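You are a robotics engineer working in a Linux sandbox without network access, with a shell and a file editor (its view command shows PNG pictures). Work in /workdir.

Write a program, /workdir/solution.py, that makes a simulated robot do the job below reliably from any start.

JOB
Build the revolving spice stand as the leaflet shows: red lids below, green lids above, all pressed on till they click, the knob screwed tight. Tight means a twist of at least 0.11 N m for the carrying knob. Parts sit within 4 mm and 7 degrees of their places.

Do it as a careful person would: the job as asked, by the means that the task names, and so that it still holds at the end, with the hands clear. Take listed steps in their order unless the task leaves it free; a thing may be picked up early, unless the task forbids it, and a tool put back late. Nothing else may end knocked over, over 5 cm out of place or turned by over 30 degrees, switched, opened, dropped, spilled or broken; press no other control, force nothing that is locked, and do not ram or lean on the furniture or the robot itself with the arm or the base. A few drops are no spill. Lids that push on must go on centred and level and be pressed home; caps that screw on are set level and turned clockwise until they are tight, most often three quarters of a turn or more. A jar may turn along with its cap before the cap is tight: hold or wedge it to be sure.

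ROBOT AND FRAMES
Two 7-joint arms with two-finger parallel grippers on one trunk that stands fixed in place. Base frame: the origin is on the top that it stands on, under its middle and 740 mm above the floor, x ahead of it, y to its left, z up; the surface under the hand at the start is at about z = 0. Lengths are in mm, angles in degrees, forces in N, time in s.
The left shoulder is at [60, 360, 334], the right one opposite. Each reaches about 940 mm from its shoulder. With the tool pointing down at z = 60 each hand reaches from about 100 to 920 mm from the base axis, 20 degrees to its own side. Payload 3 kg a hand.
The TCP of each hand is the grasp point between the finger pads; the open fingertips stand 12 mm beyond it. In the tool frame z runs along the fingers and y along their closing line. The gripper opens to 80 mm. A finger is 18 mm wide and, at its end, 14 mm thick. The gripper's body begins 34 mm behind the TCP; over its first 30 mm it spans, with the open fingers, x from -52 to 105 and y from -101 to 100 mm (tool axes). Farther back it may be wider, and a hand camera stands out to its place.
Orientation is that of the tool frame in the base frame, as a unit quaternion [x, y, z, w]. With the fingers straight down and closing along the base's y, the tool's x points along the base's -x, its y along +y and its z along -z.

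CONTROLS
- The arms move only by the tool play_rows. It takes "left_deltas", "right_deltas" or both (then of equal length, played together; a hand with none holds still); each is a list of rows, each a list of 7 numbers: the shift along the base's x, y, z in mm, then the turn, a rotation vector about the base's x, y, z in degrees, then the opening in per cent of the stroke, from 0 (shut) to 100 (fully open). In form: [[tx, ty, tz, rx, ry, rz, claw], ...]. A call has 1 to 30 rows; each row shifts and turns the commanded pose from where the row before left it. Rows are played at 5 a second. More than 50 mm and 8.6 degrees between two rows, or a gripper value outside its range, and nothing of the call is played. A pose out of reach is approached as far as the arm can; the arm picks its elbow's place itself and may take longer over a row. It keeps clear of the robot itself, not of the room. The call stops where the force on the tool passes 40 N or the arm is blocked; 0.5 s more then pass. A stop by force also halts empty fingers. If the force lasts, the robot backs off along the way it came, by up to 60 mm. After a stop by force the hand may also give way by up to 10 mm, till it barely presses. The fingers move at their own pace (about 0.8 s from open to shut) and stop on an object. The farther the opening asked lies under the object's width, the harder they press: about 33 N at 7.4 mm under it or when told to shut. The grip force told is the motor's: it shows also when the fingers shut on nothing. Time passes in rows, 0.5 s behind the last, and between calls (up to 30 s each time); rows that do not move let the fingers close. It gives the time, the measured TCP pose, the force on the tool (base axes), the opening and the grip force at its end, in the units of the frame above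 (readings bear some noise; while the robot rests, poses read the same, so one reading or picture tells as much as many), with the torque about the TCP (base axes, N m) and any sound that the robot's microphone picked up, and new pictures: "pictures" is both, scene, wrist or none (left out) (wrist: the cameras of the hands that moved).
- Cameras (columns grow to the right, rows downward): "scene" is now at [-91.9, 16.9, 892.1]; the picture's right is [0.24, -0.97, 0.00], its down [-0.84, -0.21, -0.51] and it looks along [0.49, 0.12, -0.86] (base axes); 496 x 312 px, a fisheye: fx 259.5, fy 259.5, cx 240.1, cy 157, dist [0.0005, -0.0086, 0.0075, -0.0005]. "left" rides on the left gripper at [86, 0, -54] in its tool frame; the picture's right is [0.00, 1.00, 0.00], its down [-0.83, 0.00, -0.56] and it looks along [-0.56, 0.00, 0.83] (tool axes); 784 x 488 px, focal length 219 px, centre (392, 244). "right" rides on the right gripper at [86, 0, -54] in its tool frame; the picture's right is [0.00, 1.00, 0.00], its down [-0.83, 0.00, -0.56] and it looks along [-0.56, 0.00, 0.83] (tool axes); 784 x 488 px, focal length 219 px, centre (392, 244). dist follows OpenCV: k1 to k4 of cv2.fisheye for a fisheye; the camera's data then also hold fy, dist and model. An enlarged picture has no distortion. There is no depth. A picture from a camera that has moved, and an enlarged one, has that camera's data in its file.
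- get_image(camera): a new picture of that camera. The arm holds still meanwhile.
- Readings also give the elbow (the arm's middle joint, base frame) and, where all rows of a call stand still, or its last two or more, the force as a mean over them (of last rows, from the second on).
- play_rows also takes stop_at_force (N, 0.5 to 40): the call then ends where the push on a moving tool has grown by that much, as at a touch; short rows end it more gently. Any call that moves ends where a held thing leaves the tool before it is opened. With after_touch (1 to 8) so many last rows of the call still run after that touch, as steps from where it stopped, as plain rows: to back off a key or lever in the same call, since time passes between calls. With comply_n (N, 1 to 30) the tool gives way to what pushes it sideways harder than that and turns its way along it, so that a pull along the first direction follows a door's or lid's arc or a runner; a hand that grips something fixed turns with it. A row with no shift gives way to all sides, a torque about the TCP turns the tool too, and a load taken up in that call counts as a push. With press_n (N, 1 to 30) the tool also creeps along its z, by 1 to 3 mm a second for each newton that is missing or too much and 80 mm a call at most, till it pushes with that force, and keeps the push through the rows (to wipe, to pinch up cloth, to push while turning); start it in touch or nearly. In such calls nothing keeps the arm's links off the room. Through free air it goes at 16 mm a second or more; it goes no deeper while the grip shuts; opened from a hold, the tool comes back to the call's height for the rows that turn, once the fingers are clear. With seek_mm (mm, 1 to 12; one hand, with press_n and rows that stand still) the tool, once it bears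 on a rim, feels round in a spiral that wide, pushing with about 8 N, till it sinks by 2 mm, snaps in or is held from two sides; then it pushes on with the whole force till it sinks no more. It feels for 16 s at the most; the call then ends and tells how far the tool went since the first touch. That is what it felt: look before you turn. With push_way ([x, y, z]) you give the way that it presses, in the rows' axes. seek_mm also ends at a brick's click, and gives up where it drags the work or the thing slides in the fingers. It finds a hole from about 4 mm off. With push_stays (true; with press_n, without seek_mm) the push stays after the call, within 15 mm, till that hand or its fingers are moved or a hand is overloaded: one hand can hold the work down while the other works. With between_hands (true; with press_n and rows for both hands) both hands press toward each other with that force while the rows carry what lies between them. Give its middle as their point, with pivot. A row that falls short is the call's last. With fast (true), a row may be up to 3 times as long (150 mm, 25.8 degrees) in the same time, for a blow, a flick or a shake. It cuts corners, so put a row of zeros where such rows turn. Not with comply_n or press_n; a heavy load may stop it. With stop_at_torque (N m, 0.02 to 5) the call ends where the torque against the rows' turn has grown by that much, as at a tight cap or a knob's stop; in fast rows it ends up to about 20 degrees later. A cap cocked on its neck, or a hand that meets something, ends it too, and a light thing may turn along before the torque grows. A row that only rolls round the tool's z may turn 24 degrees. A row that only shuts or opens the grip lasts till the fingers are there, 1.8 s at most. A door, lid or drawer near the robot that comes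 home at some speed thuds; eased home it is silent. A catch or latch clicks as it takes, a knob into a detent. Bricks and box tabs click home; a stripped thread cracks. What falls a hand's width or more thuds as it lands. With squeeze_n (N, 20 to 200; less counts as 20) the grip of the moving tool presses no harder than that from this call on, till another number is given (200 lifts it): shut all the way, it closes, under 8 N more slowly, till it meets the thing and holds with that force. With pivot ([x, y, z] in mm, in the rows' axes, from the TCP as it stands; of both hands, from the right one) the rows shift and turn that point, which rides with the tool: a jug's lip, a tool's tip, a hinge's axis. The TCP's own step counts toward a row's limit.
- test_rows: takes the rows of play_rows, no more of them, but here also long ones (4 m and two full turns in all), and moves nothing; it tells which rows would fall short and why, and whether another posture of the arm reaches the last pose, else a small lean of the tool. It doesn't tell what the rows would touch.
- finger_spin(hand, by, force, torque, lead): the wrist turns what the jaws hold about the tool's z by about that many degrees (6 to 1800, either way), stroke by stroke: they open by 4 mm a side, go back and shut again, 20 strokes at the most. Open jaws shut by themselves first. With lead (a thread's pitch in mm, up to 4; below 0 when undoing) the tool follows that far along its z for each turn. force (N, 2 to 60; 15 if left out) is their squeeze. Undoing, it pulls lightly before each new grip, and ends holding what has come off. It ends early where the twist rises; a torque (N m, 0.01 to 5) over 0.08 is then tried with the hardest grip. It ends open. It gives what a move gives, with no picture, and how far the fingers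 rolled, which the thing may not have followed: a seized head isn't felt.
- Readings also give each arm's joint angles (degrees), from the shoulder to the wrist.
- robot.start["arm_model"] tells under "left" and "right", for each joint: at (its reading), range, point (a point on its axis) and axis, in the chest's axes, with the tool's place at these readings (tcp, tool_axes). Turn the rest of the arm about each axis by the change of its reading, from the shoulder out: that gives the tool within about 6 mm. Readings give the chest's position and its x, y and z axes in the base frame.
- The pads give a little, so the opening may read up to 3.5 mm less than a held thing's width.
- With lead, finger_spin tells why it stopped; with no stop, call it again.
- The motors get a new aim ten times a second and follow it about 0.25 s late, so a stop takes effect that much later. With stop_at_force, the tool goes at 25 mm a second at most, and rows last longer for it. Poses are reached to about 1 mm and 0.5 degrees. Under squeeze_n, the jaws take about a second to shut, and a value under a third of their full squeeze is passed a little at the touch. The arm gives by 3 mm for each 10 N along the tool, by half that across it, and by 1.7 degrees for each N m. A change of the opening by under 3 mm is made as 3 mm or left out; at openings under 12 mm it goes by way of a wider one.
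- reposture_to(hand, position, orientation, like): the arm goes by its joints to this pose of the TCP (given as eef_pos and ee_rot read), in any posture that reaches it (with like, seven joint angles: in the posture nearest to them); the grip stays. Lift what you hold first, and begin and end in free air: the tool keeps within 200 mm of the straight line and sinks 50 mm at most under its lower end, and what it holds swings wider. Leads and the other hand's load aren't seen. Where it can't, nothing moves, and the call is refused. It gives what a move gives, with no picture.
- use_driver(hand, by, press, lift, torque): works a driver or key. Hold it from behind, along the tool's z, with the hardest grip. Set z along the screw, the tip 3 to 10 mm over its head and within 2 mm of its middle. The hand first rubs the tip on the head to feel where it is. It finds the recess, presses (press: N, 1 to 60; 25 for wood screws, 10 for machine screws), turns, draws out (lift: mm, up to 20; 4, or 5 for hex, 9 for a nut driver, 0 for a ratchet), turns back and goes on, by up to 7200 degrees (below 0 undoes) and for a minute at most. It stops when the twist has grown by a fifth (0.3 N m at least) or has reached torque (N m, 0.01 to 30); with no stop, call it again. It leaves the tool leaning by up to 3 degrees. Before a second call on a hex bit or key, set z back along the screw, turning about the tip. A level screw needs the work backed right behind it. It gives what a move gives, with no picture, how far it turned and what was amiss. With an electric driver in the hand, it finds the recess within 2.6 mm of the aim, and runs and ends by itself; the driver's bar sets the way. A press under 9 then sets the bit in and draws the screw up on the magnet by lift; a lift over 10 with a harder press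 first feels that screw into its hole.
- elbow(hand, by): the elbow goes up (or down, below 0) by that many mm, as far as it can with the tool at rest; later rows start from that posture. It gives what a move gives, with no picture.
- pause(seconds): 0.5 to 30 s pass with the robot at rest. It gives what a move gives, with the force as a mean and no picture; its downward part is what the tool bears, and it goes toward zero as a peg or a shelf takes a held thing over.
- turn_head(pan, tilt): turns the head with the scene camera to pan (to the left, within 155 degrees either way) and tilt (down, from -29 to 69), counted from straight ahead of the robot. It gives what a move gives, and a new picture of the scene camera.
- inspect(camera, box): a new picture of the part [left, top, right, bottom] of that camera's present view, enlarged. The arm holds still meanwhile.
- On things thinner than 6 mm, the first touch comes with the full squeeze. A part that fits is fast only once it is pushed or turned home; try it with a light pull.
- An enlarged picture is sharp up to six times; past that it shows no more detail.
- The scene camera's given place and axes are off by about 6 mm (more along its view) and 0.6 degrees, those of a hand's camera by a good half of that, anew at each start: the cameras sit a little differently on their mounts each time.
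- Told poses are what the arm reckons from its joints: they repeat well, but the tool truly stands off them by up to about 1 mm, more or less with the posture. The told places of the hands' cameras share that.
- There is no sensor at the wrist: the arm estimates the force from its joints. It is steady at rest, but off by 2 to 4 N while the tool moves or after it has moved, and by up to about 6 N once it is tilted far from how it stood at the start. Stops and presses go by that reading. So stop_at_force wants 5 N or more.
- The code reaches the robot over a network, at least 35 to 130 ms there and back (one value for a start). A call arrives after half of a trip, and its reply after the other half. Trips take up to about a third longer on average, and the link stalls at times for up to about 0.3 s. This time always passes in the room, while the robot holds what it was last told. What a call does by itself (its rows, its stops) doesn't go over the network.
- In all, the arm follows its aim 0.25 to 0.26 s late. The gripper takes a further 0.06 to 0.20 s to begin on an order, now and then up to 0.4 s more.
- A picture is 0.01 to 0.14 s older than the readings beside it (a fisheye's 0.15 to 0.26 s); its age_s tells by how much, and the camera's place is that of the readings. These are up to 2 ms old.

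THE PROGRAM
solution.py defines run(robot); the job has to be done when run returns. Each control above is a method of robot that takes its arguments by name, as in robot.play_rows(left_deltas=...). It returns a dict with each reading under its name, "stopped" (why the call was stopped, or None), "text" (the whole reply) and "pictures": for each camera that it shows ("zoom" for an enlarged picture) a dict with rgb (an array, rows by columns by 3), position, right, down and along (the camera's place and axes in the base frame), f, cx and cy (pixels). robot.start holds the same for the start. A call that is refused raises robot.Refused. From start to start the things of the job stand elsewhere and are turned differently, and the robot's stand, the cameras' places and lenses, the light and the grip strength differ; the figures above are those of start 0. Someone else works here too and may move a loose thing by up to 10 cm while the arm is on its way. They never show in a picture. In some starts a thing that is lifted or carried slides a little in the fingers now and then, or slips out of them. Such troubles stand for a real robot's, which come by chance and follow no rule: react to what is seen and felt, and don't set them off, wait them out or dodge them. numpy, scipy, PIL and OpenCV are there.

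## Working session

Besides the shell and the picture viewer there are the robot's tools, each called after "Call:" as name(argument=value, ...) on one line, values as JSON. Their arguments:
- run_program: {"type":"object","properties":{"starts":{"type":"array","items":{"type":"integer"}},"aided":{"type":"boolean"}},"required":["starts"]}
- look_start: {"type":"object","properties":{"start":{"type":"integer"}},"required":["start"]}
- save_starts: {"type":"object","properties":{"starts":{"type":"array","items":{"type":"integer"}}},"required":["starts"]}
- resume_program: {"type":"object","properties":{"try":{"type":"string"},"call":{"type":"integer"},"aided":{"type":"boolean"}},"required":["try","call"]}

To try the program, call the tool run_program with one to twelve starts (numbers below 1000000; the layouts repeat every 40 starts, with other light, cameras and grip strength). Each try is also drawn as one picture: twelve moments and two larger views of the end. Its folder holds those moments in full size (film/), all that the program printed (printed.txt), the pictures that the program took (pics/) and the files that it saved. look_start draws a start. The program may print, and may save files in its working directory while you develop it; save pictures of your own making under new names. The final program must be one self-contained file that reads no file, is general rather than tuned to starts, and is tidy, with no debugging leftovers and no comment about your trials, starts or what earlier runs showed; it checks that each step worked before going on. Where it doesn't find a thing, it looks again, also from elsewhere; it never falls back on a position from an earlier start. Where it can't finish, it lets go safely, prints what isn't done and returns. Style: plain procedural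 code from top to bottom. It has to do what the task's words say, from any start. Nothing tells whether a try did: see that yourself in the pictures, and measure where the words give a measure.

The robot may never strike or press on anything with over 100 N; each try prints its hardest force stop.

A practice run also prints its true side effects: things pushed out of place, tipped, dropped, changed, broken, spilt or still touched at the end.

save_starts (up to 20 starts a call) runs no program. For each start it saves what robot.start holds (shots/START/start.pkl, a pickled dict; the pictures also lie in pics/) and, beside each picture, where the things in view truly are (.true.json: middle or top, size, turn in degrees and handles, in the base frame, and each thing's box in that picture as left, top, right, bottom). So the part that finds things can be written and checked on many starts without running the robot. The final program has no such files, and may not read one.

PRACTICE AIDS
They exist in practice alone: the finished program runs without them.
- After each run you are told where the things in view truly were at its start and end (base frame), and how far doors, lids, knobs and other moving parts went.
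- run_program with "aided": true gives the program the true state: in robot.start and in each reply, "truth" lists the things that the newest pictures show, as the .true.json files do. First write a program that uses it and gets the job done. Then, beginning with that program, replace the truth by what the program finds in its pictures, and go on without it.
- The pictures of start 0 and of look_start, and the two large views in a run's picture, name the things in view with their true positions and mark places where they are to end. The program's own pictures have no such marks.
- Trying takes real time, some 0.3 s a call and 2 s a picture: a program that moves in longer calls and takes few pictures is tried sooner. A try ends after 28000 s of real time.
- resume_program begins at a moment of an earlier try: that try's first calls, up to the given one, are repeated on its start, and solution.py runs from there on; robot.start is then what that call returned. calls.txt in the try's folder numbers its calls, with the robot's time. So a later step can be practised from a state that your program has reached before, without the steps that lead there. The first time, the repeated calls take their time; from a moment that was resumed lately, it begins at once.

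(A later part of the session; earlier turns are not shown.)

```bash
cd /workdir && cat src/30_room.py src/40_vision.py
```

```text
# ---------------------------------------------------------- keeping clear

# The hand as rounded boxes in the tool frame: middle, half sizes, corner radius about z.
HAND = np.array([[0, 0, -49, 20, 103, 15, 8], [0, 0, -82, 27, 104, 18, 15],
                 [-41, 0, -64, 11, 18, 22, 0], [95, 0, -66, 21, 17, 21, 0],
                 [54, 0, -84, 26, 9, 12, 0], [0, 0, -180, 44, 44, 80, 44],
                 [0, -62, -140, 30, 30, 24, 22], [0, 75, -118, 12, 32, 14, 8]], float)
CORNERS = np.array([[x, y, z] for x in (-1, 1) for y in (-1, 1) for z in (-1, 1)], float)
HAND_CORNERS = (HAND[:, None, :3] + HAND[:, None, 3:6] * CORNERS).reshape(-1, 3)


def column(radius, low, high, x=0.0, y=0.0):
    """Points on the side and the ends of an upright cylinder."""
    def ring(r, z):
        return level(np.linspace(0, 360, int(0.8 * r) + 4, endpoint=False)) * r + [x, y, z]
    side = [ring(radius, z) for z in np.linspace(low, high, int((high - low) / 11) + 2)]
    ends = [ring(r, z) for r in np.arange(0, radius - 4, 10) for z in (low, high)]
    return np.concatenate(side + ends)


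def points_of(part):
    return part['p'] + np.concatenate([column(*piece) for piece in PIECES[part['kind']]]) @ part['R'].T


def standing(without=None):
    return [part for part in state['loose'] + state['built'] if part is not without]


def obstacles(without=None):
    """Points on everything that stands on the table, the robot's own feet included."""
    own = [column(*piece, 60, y) for y in (360, -360) for piece in ((72, 0, 270), (115, 270, 400))]
    own.append(column(48, 0, 500, -5, 0))
    return np.concatenate([state['furniture']] + own + [points_of(part) for part in standing(without)])


def box_gap(points, boxes):
    """Least distance from the points to rounded boxes, below zero inside one."""
    least, points = 30.0, np.ascontiguousarray(points.T)
    for box in boxes:
        d = abs(points - box[:3, None]) - box[3:6, None]
        x, y, z = d[:, (d < 30).all(0)]
        x, y = x + box[6], y + box[6]
        side = np.hypot(np.maximum(x, 0), np.maximum(y, 0)) + np.minimum(np.maximum(x, y), 0) - box[6]
        gaps = np.hypot(np.maximum(side, 0), np.maximum(z, 0)) + np.minimum(np.maximum(side, z), 0)
        least = gaps.min(initial=least)
    return least


def wall_gap(points):
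    back, right, left = state['walls']
    return min(back - points[:, 0].max(), points[:, 1].min() - right, left - points[:, 1].max())


def hand_gap(p, R, gap, cloud, load=None):
    """Clearance of the hand, opened by gap, and of its load."""
    cloud = cloud[(abs(cloud[:, 0] - p[0]) < 300) & (abs(cloud[:, 1] - p[1]) < 300) & (cloud[:, 2] > p[2] - 130)]
    fingers = [[0, s * (gap / 2 + y), z, 10, wide, 11.5, 3]
               for s in (1, -1) for y, z, wide in ((7.5, 0.5, 7.5), (15, -22.5, 13.5))]
    corners = p + HAND_CORNERS @ R.T
    least = min(box_gap((cloud - p) @ R, np.vstack([HAND, fingers])), wall_gap(corners), corners[:, 2].min())
    if load is not None:
        r, half = RADIUS[load['kind']], HEIGHT[load['kind']] / 2
        inside = ((cloud - p) @ R - load['p']) @ load['R']
        least = min(least, box_gap(inside, np.array([[0, 0, half, r, r, half, r]])))
    return least


def arm_gap(hand, q, cloud):
    """Clearance of the wrist and forearm."""
    p, R, elbow, wrist = forward(hand, q)
    axle = np.cross(R[:, 2], unit(p - 207 * R[:, 2] - wrist))
    balls = [(wrist, 70), (wrist + 65 * axle, 58), (wrist - 65 * axle, 58)]
    balls += [(wrist + f * (elbow - wrist), 72) for f in (0.25, 0.5)]
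    cloud = cloud[cloud[:, 2] > min(c[2] for c, _ in balls) - 120]
    cloud = cloud[np.linalg.norm((cloud - shoulder(hand))[:, :2], axis=1) > 117]
    return min(min(np.linalg.norm(cloud - c, axis=1).min(initial=200), wall_gap(c[None]), c[2]) - r for c, r in balls)


def sweep(hand, q0, q1):
    """Joint sets on the way from q0 to q1, a row apart."""
    for n in range(max(1, int(abs(q1 - q0).max() / 12)), 200):
        way = [q0 + (q1 - q0) * i / n for i in range(n + 1)]
        poses = [forward(hand, q) for q in way]
        if all(np.linalg.norm(a[0] - b[0]) < 44 and np.trace(a[1] @ b[1].T) > 1 + 2 * np.cos(np.radians(7.2))
               for a, b in zip(poses, poses[1:])):
            break
    return way[1:]


def raised(hand, p, R, height, pull):
    """A posture over p at that height, pulled toward the open table and drawn in or out as the arm needs."""
    p = p + pull * unit(([420, 220 * SIDE[hand], 0] - p) * [1, 1, 0])
    outward = unit((p - shoulder(hand)) * [1, 1, 0])
    for shift in (0, 30, -30, 60, -60, 100, -100):
        q = posture(hand, np.array([p[0], p[1], max(p[2], height)]) + shift * outward, R)
        if q is not None:
            return q
    return None


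def routes(hand, p, R, q, margin):
    """Ways to a pose that stay clear of everything, each as low as it can be."""
    cloud, load = obstacles(), state['load'][hand]
    here, q0 = state['aim'][hand], joints(hand)
    gap = max(opening(hand), state['gap'][hand])

    def room(q):
        return min(hand_gap(*forward(hand, q)[:2], gap, cloud, load), arm_gap(hand, q, cloud))

    first, last = room(q0), room(q)
    for pulls in ((0, 0), (150, 0), (0, 150), (150, 150)) if last >= margin else ():
        for height in (0, 150, 210, 270, 330, 400, 480):
            stops = [raised(hand, *end, height, pull) for end, pull in zip((here, (p, R)), pulls)
                     if end[0][2] < height - 10 or pull]
            stops = [q0] + [s for s in stops if s is not None] + [q]
            way = [step for a, b in zip(stops, stops[1:]) for step in sweep(hand, a, b)]
            order = sorted(range(len(way) - 1), key=lambda i: i % 3)
            if all(room(way[i]) >= min(20, first - 2 + 2 * i, last - 6 + 2 * (len(way) - i)) for i in order):
                poses = [forward(hand, step)[:2] for step in way[:-1]]
                yield [c for a, b in zip([here] + poses, poses + [(p, R)]) for c in between(a, b, 49, 8.3)]
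                break


def travel(hand, p, R, then=(), q=None, margin=2.0):
    """Goes round all obstacles to a pose that is clear by margin, if the poses in then can follow.

    Tells whether it did.
    """
    q = posture(hand, p, R) if q is None else q
    for way in () if q is None else routes(hand, p, R, q, margin):
        if in_reach(hand, way + list(then)):
            play(hand, way)
            if abs(joints(hand) - q).max() > 8:
                reposture(hand, p, R, q)
            return True
    return False


def park(hand):
    """Folds an arm up, out of the other one's way."""
    if abs(joints(hand) - PARKED)[[1, 3, 5]].max() < 8:
        return
    p, R = forward(hand, PARKED)[:2]
    if not travel(hand, p, R, q=PARKED):
        rise(hand, max(0, 330 - pose(hand)[0][2]), may_stop=True)
        reposture(hand, p, R, PARKED)


# ------------------------------------------------------------------ seeing

MOUNT = np.array([86.0, 0.0, -54.0])
MOUNT_AXES = np.array([[0, -0.827, -0.562], [1, 0, 0], [0, -0.562, 0.827]])
ON_TABLE = (30, 30, 0.3, 0.02, 0.02, 30)
IN_HAND = (4, 0.7, 5, 1, 4, 3)
ON_STAND = (30, 30, 1, 0.5, 0.5, 30)
UNBOUND = (30, 30, 10, 2, 2, 30)


def corrected(hand, picture):
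    """A picture with its camera's place put right and its colours as logarithms."""
    axes = np.stack([picture[k] for k in ('right', 'down', 'along')], 1)
    fix = state['camera fix'][hand]
    return {'eye': picture['position'] + axes @ fix[:3], 'axes': axes @ turned(fix[3:]),
            'f': picture['f'], 'middle': np.array([picture['cx'], picture['cy']]) - 0.5,
            'log': np.log(picture['rgb'].astype(np.float32) + 8)}


def project(picture, points):
    d = (points - picture['eye']) @ picture['axes']
    return picture['middle'] + picture['f'] * d[..., :2] / np.maximum(d[..., 2:], 1)


def sample(image, pixels):
    """Image values at the pixels; not a number outside it."""
    pixels = pixels.astype(np.float32)
    return cv2.remap(image, pixels[..., 0], pixels[..., 1], cv2.INTER_LINEAR, borderValue=(np.nan,) * 4)


def look(hand, points, margin):
    """An enlarged picture of these points and what lies within margin of them."""
    p, R = pose(hand)
    fix = state['camera fix'][hand]
    axes = R @ MOUNT_AXES
    wide = {'eye': p + R @ MOUNT + axes @ fix[:3], 'axes': axes, 'f': state['focal'][hand],
            'middle': np.array([392.0, 244.0])}
    pixels = project(wide, (points[::3, None] + margin * 0.7 * CORNERS).reshape(-1, 3))
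    low = np.clip(pixels.min(0), 0, [740, 450])
    high = np.clip(pixels.max(0), low + [40, 30], [784, 488])
    box = [int(v) for v in (*low, *high)]
    return corrected(hand, call('inspect', camera=hand, box=box)['pictures']['zoom'])


def rides_on(other, part):
    return part['kind'] == 'carousel' and other.get('cup') is not None and other['tier'] == part.get('tier')


def screens(hand, part):
    """What may hide a part from a hand's camera, as (p, R, cylinders)."""
    p, R = pose(hand)
    fingers = [(r, low, high, 0, s * (opening(hand) / 2 + y))
               for s in (1, -1) for r, low, high, y in ((12, -12, 13, 7), (16, -36, -12, 15))]
    others = [other for other in standing() + [carried(hand)]
              if other is not None and apart(other['p'], part['p']) < 200 and not rides_on(other, part)
              and not (other['kind'] == part['kind'] and np.linalg.norm(other['p'] - part['p']) < 20)
              and not (part['kind'] == 'rod' and other['kind'] == 'foot')]
    return [(p, R, fingers)] + [(other['p'], other['R'], PIECES[other['kind']]) for other in others]


def own_screens(part):
    """The cylinders that move with a part and may hide some of it, a carousel's jars and lids included."""
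    own = [(r - 1, low + 2.5, high - 2.5, x, y) for r, low, high, x, y in PIECES[part['kind']] if high > low + 5]
    for other in state['built']:
        if rides_on(other, part):
            x, y, z = (other['p'] - part['p']) @ part['R']
            own += [(r, z + low, z + high, x, y) for r, low, high, _, _ in PIECES[other['kind']]]
    return own


def hidden(eye, points, screens):
    """Which of the points lie behind a screen."""
    behind = np.zeros(len(points), bool)
    for p, R, cylinders in screens:
        ray = (points - eye) @ R
        last = 1 - 3 / np.linalg.norm(ray, axis=1)
        for radius, low, high, x, y in cylinders:
            start = (eye - p) @ R - [x, y, 0]
            enter, leave = np.sort(np.clip(([[low], [high]] - start[2]) / (ray[:, 2] + 1e-9), 0, last), 0)
            nearest = np.clip(-(ray[:, :2] @ start[:2]) / (np.square(ray[:, :2]).sum(1) + 1e-9), enter, leave)
            behind |= (leave > enter) & (np.linalg.norm(start[:2] + nearest[:, None] * ray[:, :2], axis=1) < radius)
    return behind


def circle(radius, middle, angles, sign=1):
    """Edge points with their tangents; the brighter side lies inside for sign 1."""
    return np.hstack([radius * level(angles) + middle, sign * level(angles + 90)])


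def silhouette(kind, eye):
    """Points and tangents of a part's outline for an eye in its own frame."""
    profile = np.array(PROFILE[kind], float)
    run = unit(np.diff(profile, axis=0))
    toward = bearing(eye)
    facing = profile[:-1, 0] * run[:, 1] + run[:, 0] * (eye[2] - profile[:-1, 1])
    seen = np.degrees(np.arccos(np.clip(facing / np.maximum(run[:, 1] * np.hypot(*eye[:2]), 1e-6), -1, 1)))
    spacing = np.clip(RADIUS[kind] / 20, 0.3, 2)
    found = []
    for j, (r, z) in enumerate(profile[:-1]):
        if run[j, 1] > 0.99 and 0 < seen[j] < 180:
            z_along = np.arange(z + 1, profile[j + 1, 1] - 0.5, spacing * 1.5)[:, None]
            for s in (1, -1):
                found.append(np.hstack([r * level(toward + s * seen[j]) + UP * z_along, s * UP + 0 * z_along]))
        if j and run[j - 1, 0] * run[j, 1] > run[j - 1, 1] * run[j, 0]:
            angles = np.arange(-180, 180, np.degrees(spacing / r))
            below, above = abs(angles) < seen[j - 1], abs(angles) < seen[j]
            found.append(circle(r, z * UP, toward + angles[above & ~below]))
            found.append(circle(r, z * UP, toward + angles[below & ~above], -1))
    return found


def edges(kind, eye):
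    """A part's outline and, for an eye above it or close to it, the edges on its top."""
    found = [] if kind == 'rod' else silhouette(kind, eye)
    if kind != 'jar' or eye[2] - HEIGHT[kind] > 0.5 * np.hypot(*eye[:2]) or np.linalg.norm(eye - 50 * UP) < 125:
        for radius, middle, reach, step, sign in MARKS.get(kind, ()):
            found.append(circle(radius, middle, bearing(eye) + np.arange(-reach, reach, float(step)), sign))
    return np.concatenate(found)


def outline(picture, kind, p, R):
    """A part's edge points, their pixels, and the image directions toward the darker side."""
    found = edges(kind, (picture['eye'] - p) @ R)
    in_view = ~hidden(picture['eye'], p + found[:, :3] @ R.T, picture['screens'] + [(p, R, picture['own'])])
    found = found[in_view] if in_view.sum() > 20 else found
    points = p + found[:, :3] @ R.T
    pixels = project(picture, points)
    along = unit(project(picture, points + 0.1 * found[:, 3:] @ R.T) - pixels)
    return points, pixels, np.stack([-along[:, 1], along[:, 0]], 1)


def slopes(picture, kind, blur):
    """How steeply the part's tint changes across and down the picture, as the height of a step."""
    tint = cv2.GaussianBlur(picture['log'] @ np.float32(TINT[kind]), (0, 0), blur)
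    return np.dstack(np.gradient(tint)[::-1]) * np.float32(2.5 * blur)


def step_at(slope, kind, pixels, normals):
    fall = -np.nan_to_num((sample(slope, pixels) * normals).sum(-1))
    return abs(fall) if kind == 'rod' else fall


def swung(part, angles, axis=UP, pivot=None):
    """The part, turned by each of the angles about an axis."""
    pivot = part['p'] if pivot is None else pivot
    return [(pivot + T @ (part['p'] - pivot), T @ part['R']) for T in (turned(angle * axis) for angle in angles)]


def fit(picture, part, freedom, search, guesses=None, frame=np.eye(3)):
    """Fits a part's edges to a picture. Gives the part as seen, with the share of edges that match.

    It is first sought within search of each guess (p, R), then fitted finely;
    freedom tells how readily it is shifted and turned along the axes of frame.
    """
    kind = part['kind']
    scale = picture['f'] / np.linalg.norm(part['p'] + part['R'][:, 2] * HEIGHT[kind] * 0.8 - picture['eye'])
    pitch = np.clip(search / 10, 0.2, max(1.0, search / 30))
    slope = slopes(picture, kind, max(1.0, 0.6 * pitch * scale))
    line = np.arange(-search, search + 0.01, pitch)
    across = np.argsort(freedom[:3], kind='stable')[1:]
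    shifts = np.stack(np.meshgrid(line, line), -1).reshape(-1, 2) @ frame[:, across].T
    best = -np.inf
    for p_try, R_try in guesses or [(part['p'], part['R'])]:
        points, _, normals = outline(picture, kind, p_try, R_try)
        some = slice(None, None, len(points) // 150 + 1)
        steps = step_at(slope, kind, project(picture, points[some] + shifts[:, None]), normals[some])
        score = np.tanh(steps / 0.12).mean(1)
        if score.max() > best:
            best, p, R = score.max(), p_try + shifts[score.argmax()], R_try

    slope = slopes(picture, kind, max(1.0, 0.2 * scale))
    p0, R0 = p, R
    for reach in (0.4, 0.3, 0.3) if kind == 'rod' else (2.0, 1.5, 1.0, 0.7, 0.7):
        points, pixels, normals = outline(picture, kind, p, R)
        offsets = np.linspace(-1, 1, 25) * max(reach * scale, 2.0)
        steps = step_at(slope, kind, pixels[:, None] + normals[:, None] * offsets[:, None], normals[:, None])
        peak = (steps * np.exp(-np.linspace(-1, 1, 25) ** 2))[:, 1:-1].argmax(1) + 1
        before, top, after = (steps[np.arange(len(peak)), peak + i] for i in (-1, 0, 1))
        between_samples = np.clip(0.5 * (after - before) / np.maximum(2 * top - before - after, 1e-6), -1, 1)
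        miss = (offsets[peak] + between_samples * (offsets[1] - offsets[0])) / scale
        strength = np.clip(top / 0.06 - 0.3, 0, 1) * (top >= np.maximum(before, after) * 0.98)
        pull = np.stack([((project(picture, points + 0.1 * e) - pixels) * normals).sum(1) for e in np.eye(3)], 1)
        pull /= 0.1 * scale
        J = np.hstack([pull @ frame, np.radians(np.cross(points - p, pull) @ frame)])
        done = np.concatenate([(p - p0) @ frame, turn_of(R @ R0.T) @ frame])
        prior, move = np.diag(1 / np.square(freedom)), np.zeros(6)
        for _ in range(4):
            weight = strength / (1 + ((miss - J @ move) / (0.25 * reach)) ** 2) * 2000 / len(miss)
            move = np.linalg.solve(J.T @ (J * weight[:, None]) + prior, J.T @ (weight * miss) - prior @ done)
        p, R = p + frame @ move[:3], turned(frame @ move[3:]) @ R
    inside = ~np.isnan(sample(slope, pixels[None])[0, :, 0])
    match = (strength * (abs(miss - J @ move) < max(0.55 * reach, 0.8 / scale))).sum() / max(inside.sum(), 0.6 * len(miss))
    return {**part, 'p': p, 'R': R, 'match': match}


def right_way(picture, part):
    """The part as it is, or a lid end for end if the end in view shows it to be so."""
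    eye = (picture['eye'] - middle_of(part)) @ part['R']
    if not part['kind'].endswith('lid') or abs(eye[2]) < 0.4 * np.linalg.norm(eye):
        return part
    end = middle_of(part) + np.sign(eye[2]) * part['R'][:, 2] * HEIGHT[part['kind']] / 2
    far_side = level(bearing(eye) + np.arange(120, 241, 10.0)) @ part['R'].T
    light = sample(picture['log'].max(2), project(picture, end + np.arange(14, 20.6, 0.5)[:, None, None] * far_side))
    hollow = np.median(np.nan_to_num(light[3:] - light[:-3]).max(0)) > 0.2
    if hollow == (eye[2] < 0):
        return part
    return {**part, 'p': 2 * middle_of(part) - part['p'], 'R': part['R'] @ about(0, 180)}


def picture_of(hand, part, margin):
    outside = np.concatenate([column(*piece) for piece in PIECES[part['kind']] if piece[0] > 4 or part['kind'] == 'rod'])
    picture = look(hand, part['p'] + outside @ part['R'].T, margin)
    return {**picture, 'screens': screens(hand, part), 'own': own_screens(part)}


def inspect_part(hand, part, freedom, search, guesses=None, frame=np.eye(3)):
    return fit(picture_of(hand, part, search + 3), part, freedom, search, guesses, frame)


def calibrate(hand):
    """Finds how the camera really sits on the hand, from several views of one carousel."""
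    carousels = [part for part in state['loose'] if part['kind'] == 'carousel']
    if not carousels:
        raise Failed('no carousel is to be seen')
    carousel = min(carousels, key=lambda part: abs(apart(part['p'], shoulder(hand)) - 480) + part['p'][0] / 2)
    park(OTHER[hand])
    marks = np.vstack([CUPS + CUP_RIM * UP, 30 * UP])
    heading = bearing(carousel['p'] - shoulder(hand))
    views = []
    for yaw, side in ((70, 60), (0, -70), (-70, 60), (-140, -60), (-35, 0), (35, 0)):
        R = pointing(heading + SIDE[hand] * yaw)
        for height in (170, 230, 300):
            p = carousel['p'] + R @ [20, side, -height] - [30, 0, 0]
            if len(views) < 4 and travel(hand, p, R, margin=15):
                picture = picture_of(hand, carousel, 17)
                guesses = [(p + z * UP, R) for p, R in swung(carousel, (-3, 0, 3)) for z in range(-12, 13, 3)]
                seen = fit(picture, carousel, UNBOUND, 14, guesses)
                if seen['match'] > 0.4:
                    eye, axes = picture['eye'], picture['axes']
                    views.append((eye, axes, (seen['p'] + marks @ seen['R'].T - eye) @ axes))
                break

    def misses(x):
        true = [x[6], x[7], 0] + marks @ about(2, x[8]).T
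        apart_from_true = [eye + (x[:3] + local @ turned(x[3:6]).T) @ axes.T - true for eye, axes, local in views]
        return np.concatenate([np.ravel(apart_from_true), x[:3] * 0.15, x[3:6] * 1.5])

    if len(views) < 3:
        raise Failed(f'the {hand} camera did not see a carousel well enough')
    result = least_squares(misses, [0, 0, 0, 0, 0, 0, *carousel['p'][:2], bearing(carousel['R'][:, 0])])
    if abs(result.fun[:-6]).max() > 2:
        raise Failed(f'the views of the {hand} camera do not agree')
    state['camera fix'][hand] = state['camera fix'][hand] + result.x[:6]
    state['calibrated'].append(hand)
```

```bash
cd /workdir && cat src/50_survey.py
```

```text
# ------------------------------------------------------ surveying the table

CELL = 3.0
GRID = np.stack(np.meshgrid(np.arange(0, 900, CELL), np.arange(-801, 801, CELL), [0.0], indexing='ij'), -1)[:, :, 0]
VIEWPOINTS = ((330, 440, 30), (590, 440, 12), (600, 260, 12), (600, 70, 12), (310, 90, 30))


def shades(picture):
    """Redness, lightness and blueness against the table's; not a number where the hand is in view."""
    log = cv2.GaussianBlur(picture['log'], (0, 0), 0.7)
    image = np.dstack([log[..., 0] - log[..., 1], log.mean(2), log[..., 2] - log[..., 0]])
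    v, u = np.indices(log.shape[:2])
    side = abs(u - 392)
    image[(v > 395) | ((v > 285) & (side > 55 + 0.3 * (v - 285)) & (side < 135 + 1.1 * (v - 285)))] = np.nan

    def terms(u, v):
        u, v = u / 392 - 1, v / 244 - 1
        return np.stack([1 + 0 * u, u, v, u * u, u * v, v * v], -1).astype(np.float32)

    pixels = project(picture, GRID[40:235:3, 65:470:3])
    values = sample(image, pixels)
    valid = ~np.isnan(values[..., 0])
    A, values = terms(*pixels[valid].T), values[valid]
    miss = values - np.median(values[GRID[40:235:3, 65:470:3, 0][valid] < 580], 0)
    for tolerance in (2.0, 1.5, 1.0):
        table = (abs(miss) < tolerance * np.array([0.025, 0.25, 0.035])).all(1)
        field = np.linalg.solve(A[table].T @ A[table] + np.diag([0, 1, 1, 3, 3, 3]), A[table].T @ values[table])
        miss = values - A @ field
    return image - terms(u, v) @ field.astype(np.float32)


def top_views(pictures, *heights):
    """What the five steepest pictures show over every cell at each height."""
    views, slants = [], []
    for picture in pictures:
        view = np.array([sample(picture['shades'], project(picture, GRID + z * UP)) for z in heights])
        slant = np.linalg.norm((GRID - picture['eye'])[..., :2], axis=2) / picture['eye'][2]
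        slant[np.isnan(view[..., 0]).any(0)] = 9
        view[:, slant > 1.3] = np.nan
        views.append(view)
        slants.append(slant)
    return np.take_along_axis(np.stack(views, 1), np.argsort(slants, axis=0)[None, :5, ..., None], 1)


def agreed(evidence):
    """The lower median of the views, where there are any."""
    count = (~np.isnan(evidence)).sum(0, keepdims=True)
    return np.nan_to_num(np.take_along_axis(np.sort(evidence, 0), np.maximum(count - 1, 0) // 2, 0)[0])


def ramp(value, zero, one):
    return np.clip((value - zero) / (one - zero), 0, 1)


def disc_mean(image, outer, inner=-1.0):
    n = int(outer / CELL) + 1
    r = CELL * np.hypot(*np.mgrid[-n:n + 1, -n:n + 1])
    kernel = ((r <= outer) & (r > inner)).astype(np.float32)
    return cv2.filter2D(image.astype(np.float32), -1, kernel / kernel.sum())


def spot_score(sign, radius):
    """How much a sign fills a disc and not the ring round it."""
    return disc_mean(sign, radius) - disc_mean(sign, radius + 16, radius + 8)


def near(p, radius):
    return np.hypot(GRID[..., 0] - p[0], GRID[..., 1] - p[1]) < radius


def read_table(pictures):
    """Maps of the table: where it is covered, where by brown card, and how much each cell looks like each part."""
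    for picture in pictures:
        picture['shades'] = shades(picture)
    views = top_views(pictures, 7, 35, 60, 70)
    red, light, blue = np.moveaxis(views[0], -1, 0)
    odd = np.maximum(ramp(abs(red), 0.05, 0.13), ramp(blue, 0.04, 0.12))
    bare = ndimage.binary_opening(ndimage.median_filter(np.nan_to_num(odd, nan=1).min(0), 3) < 0.5, iterations=2)
    labels = ndimage.label(bare)[0]
    bare = labels == np.bincount(labels[bare]).argmax()
    upright = views[:3, ..., 2].min(0)
    scores = {
        'foot': spot_score(agreed(ramp(blue, 0.1, 0.22) * ramp(-light, -0.3, 0)), 63),
        'carousel': spot_score(agreed(ramp(blue, 0.03, 0.1) * ramp(light, -0.3, 0)), 77),
        'red lid': spot_score(agreed(ramp(red, 0.25, 0.5)), 20),
        'green lid': spot_score(agreed(ramp(-red, 0.15, 0.35)), 20),
        'knob': spot_score(agreed(ramp(blue, 0.1, 0.22) * ramp(-light, 0.05, 0.3)), 13),
        'spacer': spot_score(agreed(ramp(views[3, ..., 1], 0.2, 0.7)), 11) * ramp(disc_mean(agreed(upright), 9), 0, 0.03),
        'jar': spot_score(agreed(ramp(upright, 0.02, 0.14)), 19),
    }
    if len(state['built']) > 1:
        scores['foot'] = spot_score(~bare & near(state['axis'], 190), 80)
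    bulky = disc_mean(disc_mean(bare, 33) < 0.01, 39) > 0.001
    for kind, score in scores.items():
        score -= np.maximum(disc_mean(~bare, RADIUS[kind] + 26, RADIUS[kind] + 16) - 0.4, 0)
        score[bulky & (RADIUS[kind] < 30)] = 0
    scores['anything'] = disc_mean(~bare & ~bulky, 25)
    return {'bare': bare, 'card': agreed(red) > 0.1, 'scores': scores}


def furniture_of(maps, free):
    """Points on the carton and the leaning leaflet, which stand behind the parts."""
    blocked = ndimage.binary_opening(~maps['bare'] & free & (GRID[..., 0] > 520), np.ones((15, 15)))
    heights = np.zeros(blocked.shape)
    labels, count = ndimage.label(blocked)
    for i in range(1, count + 1):
        piece = labels == i
        front = np.percentile(GRID[piece, 0], 0.5)
        slope = np.clip(15 + 1.9 * (GRID[piece, 0] - front), 0, 275)
        heights[piece] = 125 if maps['card'][piece].mean() > 0.4 else slope
    heights = ndimage.maximum_filter(heights, 3)[::3, ::3]
    solid = heights[..., None] > np.arange(0, 300, 12)
    i, j, k = np.nonzero(solid & ~ndimage.binary_erosion(solid, border_value=1))
    return GRID[3 * i, 3 * j] + 12 * (k[:, None] + 0.5) * UP


def table_area(bare):
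    """The cells where a part may stand, and the back, right and left bounds of the room."""
    sides = GRID[0, bare[50:170].mean(0) > 0.5, 1]
    back = GRID[bare.sum(1) > 25, 0, 0].max()
    free = (GRID[..., 0] < back) & (GRID[..., 1] > sides.min() + 15) & (GRID[..., 1] < sides.max() - 10)
    free &= ~(near((45, 360), 100) | near((45, -360), 100) | near((0, 0), 65))
    return free, (back, sides.min(), sides.max() + 40)


def survey():
    """Pictures of the whole table from above, by both hands, from other places each time."""
    shots = []
    offset = 25 * level(120.0 * state['surveys']) * (state['surveys'] > 0)
    state['surveys'] += 1
    for hand in SIDE:
        park(OTHER[hand])
        state['gap'][hand] = STROKE
        for x, y, tilt in VIEWPOINTS:
            if travel(hand, np.array([x, y * SIDE[hand], 370.0]) + offset, pointing(0, tilt), margin=15):
                shots.append((hand, call('get_image', camera=hand)['pictures'][hand]))
    return shots


def overlook(spot):
    """Brings a camera high over a spot, that of the hand already at work if it can. Gives the hand, or None."""
    R = pointing(0, 20)
    for hand in sorted(SIDE, key=lambda hand: pose(hand)[0][2]):
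        for pull in (0, 70, 140, 210):
            p = spot + pull * unit([450, 150 * SIDE[hand], 0] - spot) + 330 * UP
            if posture(hand, p, R) is not None:
                park(OTHER[hand])
                if travel(hand, p, R, margin=25):
                    return hand
    return None


def recognise(hand, kind, spot):
    """The part near a spot as a close look shows it, whichever way up it is, with its match."""
    part = resting(kind, spot)
    picture = picture_of(hand, part, 15 if kind == 'carousel' else 60)
    if kind == 'carousel':
        freedom = ON_TABLE if hand in state['calibrated'] else UNBOUND
        return fit(picture, part, freedom, 14, swung(part, range(-45, 45, 3)))
    fits = [fit(picture, part, ON_TABLE, 18)]
    if fits[0]['match'] < 0.75:
        part = resting(kind, spot, LYING)
        part = fit(picture, part, ON_TABLE, 30, swung(part, range(0, 360, 10), pivot=spot))
        fits += [fit(picture, part, ON_TABLE, 8, swung(part, range(end - 8, end + 9, 2), pivot=middle_of(part)))
                 for end in (0, 180)]
        fits += [fit(picture, resting(kind, spot, INVERTED), ON_TABLE, 18)] if kind == 'jar' else []
    return right_way(picture, max(fits, key=lambda seen: seen['match']))


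def missing(kind):
    return COUNT[kind] - sum(part['kind'] == kind for part in standing())


def peak(score, free):
    cell = np.unravel_index(np.where(free, score, 0).argmax(), score.shape)
    return GRID[cell].copy(), score[cell] * free[cell]


def collect(kind, score, free):
    """Looks closely at the free peaks of a score for the missing parts of a kind, and takes their cells out of free."""
    for _ in range(missing(kind) + 3):
        spot, height = peak(score, free)
        if not missing(kind) or height < 0.22:
            return
        score = score * ~near(spot, RADIUS[kind] + 12)
        hand = overlook(spot)
        part = hand and recognise(hand, kind, spot)
        if part and part['match'] > 0.36 and all(apart(middle_of(part), middle_of(other)) > 22 for other in state['loose']):
            state['loose'].append(part)
            for end in (part['p'], middle_of(part), 2 * middle_of(part) - part['p']):
                free &= ~near(end, RADIUS[kind] + 8)


def take_stock(shots, kinds):
    """Notes where the stand, the loose parts of these kinds and the furniture are."""
    maps = read_table([corrected(*shot) for shot in shots])
    scores = maps['scores']
    free, state['walls'] = table_area(maps['bare'])
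    spot, height = peak(scores['foot'], free)
    if height < 0.4:
        raise Failed('the stand is not to be seen')
    if len(state['built']) < 2 or apart(spot, state['axis']) > 15:
        state['axis'] = spot
    state['built'] = [renewed(part) for part in state['built']] or [place_of('foot', 0)]
    free &= ~near(state['axis'], 84)

    state['loose'] = []
    for kind in kinds:
        collect(kind, scores[kind], free)
    for kind in list(kinds)[1:]:
        collect(kind, scores['anything'], free)
    strange = GRID[::3, ::3][((scores['anything'] > 0.45) & free)[::3, ::3]]
    state['furniture'] = np.concatenate([furniture_of(maps, free)] + [strange + z * UP for z in range(0, 71, 14)])
```

```bash
cd /workdir && cat src/60_handling.py
```

```text
# ------------------------------------------------------ taking and carrying

TILTS = (0, 15, -15, 30, -30, 45, 60)
SLANTS = (-45, 70, 62, -52, 82, 89, -86)
THREADED = ('carousel', 'spacer', 'knob')
MEETING = np.array([430.0, 0.0, 340.0])

# Where the fingers take a part: its width there, their height on it, and how far
# they stay off its axis when it lies.
GRIP = {'knob': (31.5, 69, 1.3), 'jar': (44, 46, 4), 'spacer': (24, 67, 4.5),
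        'red lid': (45.6, 16.5, 5), 'green lid': (45.6, 16.5, 5)}


def grip_at(x, z, yaw, tilt, width, play=8.0):
    """The tool's pose in a part's frame, the width that it grips, and how much wider it opens on each side."""
    return {'p': np.array([x, 0, z]), 'R': pointing(yaw, tilt), 'tilt': tilt, 'width': width, 'play': play}


def grips(part, goal):
    """The ways to hold a part that is to go to a goal, the better ones first."""
    kind = part['kind']
    tilts = TILTS if 'tier' not in goal else TILTS[:1 if kind == 'knob' else 3 if kind in THREADED else 5]
    if kind == 'carousel' and goal.get('tier') == 0:
        return [grip_at(CUP_CIRCLE, 17.3 + abs(tilt) / 8, yaw, tilt, 2 * CUP_OUTSIDE, 4)
                for tilt in tilts for yaw in (180 + 35, 180 - 35)]
    if kind == 'carousel':
        return [grip_at(0, 24, 45, tilt, 2 * HUB, 5) for tilt in tilts]
    width, z, off = GRIP[kind]
    if attitude(part) == LYING:
        z = min(z, HEIGHT[kind] - 12) if kind in THREADED else z
        return [grip_at(-off, z, 180 * (tilt > 0), tilt, width) for tilt in SLANTS]
    found = [grip_at(0, 1.7 + level(abs(tilt)) @ [12, 9, 0] if kind.endswith('lid') else z, 0, tilt, width) for tilt in tilts]
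    if attitude(part) == INVERTED:
        over = about(0, 180)
        return [{**grip, 'p': HEIGHT[kind] * UP + over @ grip['p'], 'R': over @ grip['R']} for grip in found]
    return found


def alike(part):
    """The turns about its axis that leave a part as good as it was."""
    if part['kind'] == 'carousel' and part.get('tier') != 0:
        return range(0, 360, 90)
    return (0, 12, -12) if attitude(part) == LYING else range(0, 360, 15)


def clear_height(part):
    """How far over its place a part is held while the hand looks."""
    if 'tier' not in part:
        return 75.0
    if part['kind'] in THREADED:
        return ROD_TOP + 30 - part['p'][2]
    return 85.0 if part['kind'] == 'jar' else 60.0


def stances(hand, part, grip, cloud):
    """The tool poses that hold a part in its place and can be reached from above, the best first."""
    found = []
    gap, over = grip['width'] + 2 * grip['play'], clear_height(part)
    close_by = cloud[(abs(cloud - part['p'])[:, :2] < 260).all(1)]
    for turn in alike(part):
        frame = part['R'] @ about(2, turn)
        p, R = part['p'] + frame @ grip['p'], frame @ grip['R']
        drop = np.clip(3 - (p[2] + (HAND_CORNERS @ R[2]).min()), 0, part.get('may drop', 0))
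        p, top = p + drop * UP, p + over * UP
        if part['kind'] == 'spacer' and 'tier' in part:
            p[2] = ROD_TOP - 29
        ends = [posture(hand, end, R) for end in (p, top)] if R[2, 2] < 0 else [None]
        if any(q is None for q in ends) or abs(ends[0] - ends[1]).max() > 70:
            continue
        room = 20
        for at in np.linspace(p, top, int(over / 30) + 2):
            room = min(room, hand_gap(at, R, gap, close_by)) if room > 2 else room
        if room > 2:
            room = min(room, *(arm_gap(hand, q, cloud) - 3 for q in ends))
        if room > 2:
            spare = min(np.minimum(q - JOINT_RANGE[:, 0], JOINT_RANGE[:, 1] - q).min() for q in ends)
            merit = 4 * np.log(room) + 0.15 * min(spare, 30) - 0.01 * abs(ends[0][6] + 45) - 0.5 * drop
            merit -= 0.5 * abs(turn) * (attitude(part) == LYING)
            found.append({'p': p, 'R': R, 'over': top, 'drop': drop, 'merit': merit})
    return sorted(found, key=lambda stance: -stance['merit'])


def best_plan(parts, goal):
    """The best way to bring one of the parts to a goal with one hand, or None."""
    best = {'merit': -np.inf}
    everything, puts = obstacles(), {}
    for rank in range(len(SLANTS)):
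        for part in parts:
            for grip in grips(part, goal)[rank:rank + 1]:
                for hand in SIDE:
                    key = hand, rank, attitude(part)
                    if key not in puts:
                        puts[key] = stances(hand, goal, grip, everything)
                    merit = puts[key][0]['merit'] - 0.25 * abs(grip['tilt']) if puts[key] else -np.inf
                    hopeless = merit + 15.5 <= best['merit'] or any(
                        (hand, grip['tilt']) == tried[:2] and apart(middle_of(part), tried[2]) < 15 for tried in state['no way'])
                    takes = [] if hopeless else stances(hand, part, grip, obstacles(part))
                    if takes and merit + takes[0]['merit'] > best['merit']:
                        best = {'hand': hand, 'part': part, 'grip': grip, 'merit': merit + takes[0]['merit']}
        if best['merit'] > 21 and rank % 2 == 0:
            break
    return best if 'hand' in best else None


def hover(hand, part, grip, cloud):
    """Goes over a part's place, turned so that the hand can come down there. Gives that stance, or None."""
    for stance in stances(hand, part, grip, cloud)[:6]:
        if travel(hand, stance['over'], stance['R'], [(stance['p'], stance['R'])]):
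            return stance
    return None


def locate(hand, part):
    """Fits a loose part anew from where the hand is."""
    how = attitude(part)
    angles = range(-45, 45, 3) if part['kind'] == 'carousel' else range(-9, 10, 3) if how == LYING else [0]
    guesses = swung(part, angles, pivot=middle_of(part))
    picture = picture_of(hand, part, 15)
    seen = fit(picture, part, ON_TABLE, 12, guesses)
    if seen['match'] < 0.4:
        raise Failed(f"the {part['kind']} is not where it was")
    part.update(right_way(picture, {**seen, 'R': seen['R'] if len(guesses) > 1 else part['R']}))
    if attitude(part) != how:
        raise Blocked(f"the {part['kind']} is the other way up")


def check_still(hand, part):
    """Makes sure that a part has stayed where the hand is going."""
    seen = inspect_part(hand, part, ON_TABLE, 8)
    if seen['match'] < 0.25 or apart(middle_of(seen), middle_of(part)) > 5.5:
        raise Failed(f"the {part['kind']} has moved")


def lower(hand, by, force=7.0, step=5.0):
    """Goes down until it has gone that far or touches. Tells whether it touched."""
    return bool(rise(hand, -by, step, may_stop=True, stop_at_force=force)['stopped'])


def open_for(hand, grip):
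    state['grip'][hand], state['gap'][hand] = grip, grip['width'] + 2 * grip['play']


def close_on(hand, part):
    jaws(hand, 0)
    if not -5 < opening(hand) - state['grip'][hand]['width'] < 2:
        raise Failed(f"the fingers did not close on the {part['kind']}")
    take_up(hand, part)


def pick(hand, part, grip):
    """Grips a part and lifts it."""
    park(OTHER[hand])
    open_for(hand, grip)
    takes = []
    for _ in range(3):
        stance = None if takes else hover(hand, part, grip, obstacles(part))
        if stance:
            locate(hand, part)
            takes = [take for take in stances(hand, part, grip, obstacles(part))
                     if np.linalg.norm(turn_of(take['R'] @ stance['R'].T)) < 12]
    if not takes:
        state['no way'].append((hand, grip['tilt'], middle_of(part)))
        raise Blocked(f"the {hand} hand finds no way to the {part['kind']}")
    glide(hand, takes[0]['p'] + 45 * UP, takes[0]['R'])
    check_still(hand, part)
    if lower(hand, 45, 9, 15):
        raise Failed(f"the fingers met something at the {part['kind']}")
    check_still(hand, part)
    close_on(hand, part)
    state['loose'] = [other for other in state['loose'] if other is not part]
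    rise(hand, 75, 20)


def check_load(hand):
    """Looks how the part really sits in the fingers."""
    p, R = pose(hand)
    load = carried(hand)
    picture = picture_of(hand, load, 13)
    for search, tipped, enough in ((6, 4, 0.45), (12, 24, 0.55)):
        seen = fit(picture, load, IN_HAND, search, swung(load, range(-tipped, tipped + 1, 2), R[:, 1], p), R)
        if seen['match'] > enough:
            return take_up(hand, seen)


def check_grip(hand):
    """Makes sure that the part has not slid too far in the fingers to be fitted."""
    check_load(hand)
    load, grip = state['load'][hand], state['grip'][hand]
    aside = abs(np.linalg.norm((load['p'] @ load['R'])[:2]) - grip['p'][0])
    tipped = lean(grip['R'] @ load['R'][:, 2])
    if max(2 * aside, tipped) > (3 if load['kind'] == 'knob' else 10):
        raise Failed(f"the {load['kind']} has slid in the fingers")


def line_up(hand, p, axis=UP, step=20.0):
    """Sets the held part's axis and brings the middle of its underside to p."""
    load, R = state['load'][hand], state['aim'][hand][1]
    R = turned(np.degrees(np.cross(R @ load['R'][:, 2], axis))) @ R
    glide(hand, p - R @ load['p'], R, step)


def let_go(hand, by=75.0, way=UP):
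    """Opens the fingers and draws the hand away."""
    state['load'][hand] = None
    jaws(hand, state['grip'][hand]['width'] + 2 * state['grip'][hand]['play'])
    glide(hand, state['aim'][hand][0] + by * way, step=20)


def free_places(part):
    """Places on the table with room all round a part, the handiest first. A lying part is to stand if it can."""
    spots = GRID[50:215:8, 60:475:8].reshape(-1, 3)
    room = cKDTree(obstacles(part)[:, :2]).query(spots[:, :2])[0]
    merit = np.minimum(room, 110) - 0.1 * np.linalg.norm(spots - [400, 0, 0], axis=1)
    chosen = []
    for i in np.argsort(-merit):
        if room[i] > RADIUS[part['kind']] + 20 and all(apart(spots[i], c) > 70 for c in chosen + [part['p']]):
            chosen.append(spots[i])
    ways = [(INVERTED if attitude(part) == INVERTED else STANDING, 0)]
    ways += [(LYING, yaw) for yaw in range(0, 360, 60) if attitude(part) == LYING]
    return [{**resting(part['kind'], spot, *way), 'may drop': 16} for way in ways for spot in chosen[:8]]


def put_down(hand, places):
    """Sets the held part on the first of the places that the hand can reach."""
    for place in places:
        stance = hover(hand, place, state['grip'][hand], obstacles())
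        if stance:
            check_load(hand)
            line_up(hand, place['p'] + (stance['drop'] + 12) * UP, place['R'][:, 2])
            lower(hand, 12 if stance['drop'] else 14, 6)
            let_go(hand)
            state['loose'].append({**place, 'may drop': 0})
            return
    raise Failed(f'the {hand} hand finds no place to put its load down')


def turn_over(hand):
    """Passes a part that is held on its head to the other hand, which sets it down the right way up."""
    other, across = OTHER[hand], level(-90.0 * SIDE[hand])
    upright = resting(state['load'][hand]['kind'], MEETING * [1, 1, 0])
    grip = grips(upright, upright)[0]
    if not travel(hand, MEETING, np.stack([UP, np.cross(across, UP), across], 1)):
        raise Failed(f'the {hand} hand finds no way to the {other} one')
    check_load(hand)
    part = carried(hand)
    p = part['p'] + grip['p'][2] * part['R'][:, 2]
    R = np.stack([level(0.0), np.cross(level(0.0), across), -across], 1)
    open_for(other, grip)
    if not travel(other, p + 70 * across, R, [(p, R)]):
        raise Failed(f'the {other} hand finds no way to the {hand} one')
    glide(other, p, step=15, stop_at_force=9)
    close_on(other, part)
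    let_go(hand, 70, -across)
    park(hand)
    put_down(other, free_places(upright))


def make_way(wanted):
    """Rights or moves one of the wanted parts so that it can be gripped, or else one of their neighbours."""
    def distance(part):
        return min(apart(middle_of(part), middle_of(other)) for other in wanted)

    for part in sorted(state['loose'], key=distance):
        places = free_places(part) if distance(part) < RADIUS[part['kind']] + 150 else []
        for i, place in enumerate(places):
            plan = best_plan([part], place)
            if plan:
                pick(plan['hand'], part, plan['grip'])
                if attitude(part) == INVERTED and plan['grip']['tilt'] == 0:
                    return turn_over(plan['hand'])
                return put_down(plan['hand'], places[i:])
    raise Failed(f"no {wanted[0]['kind']} is in reach")
```

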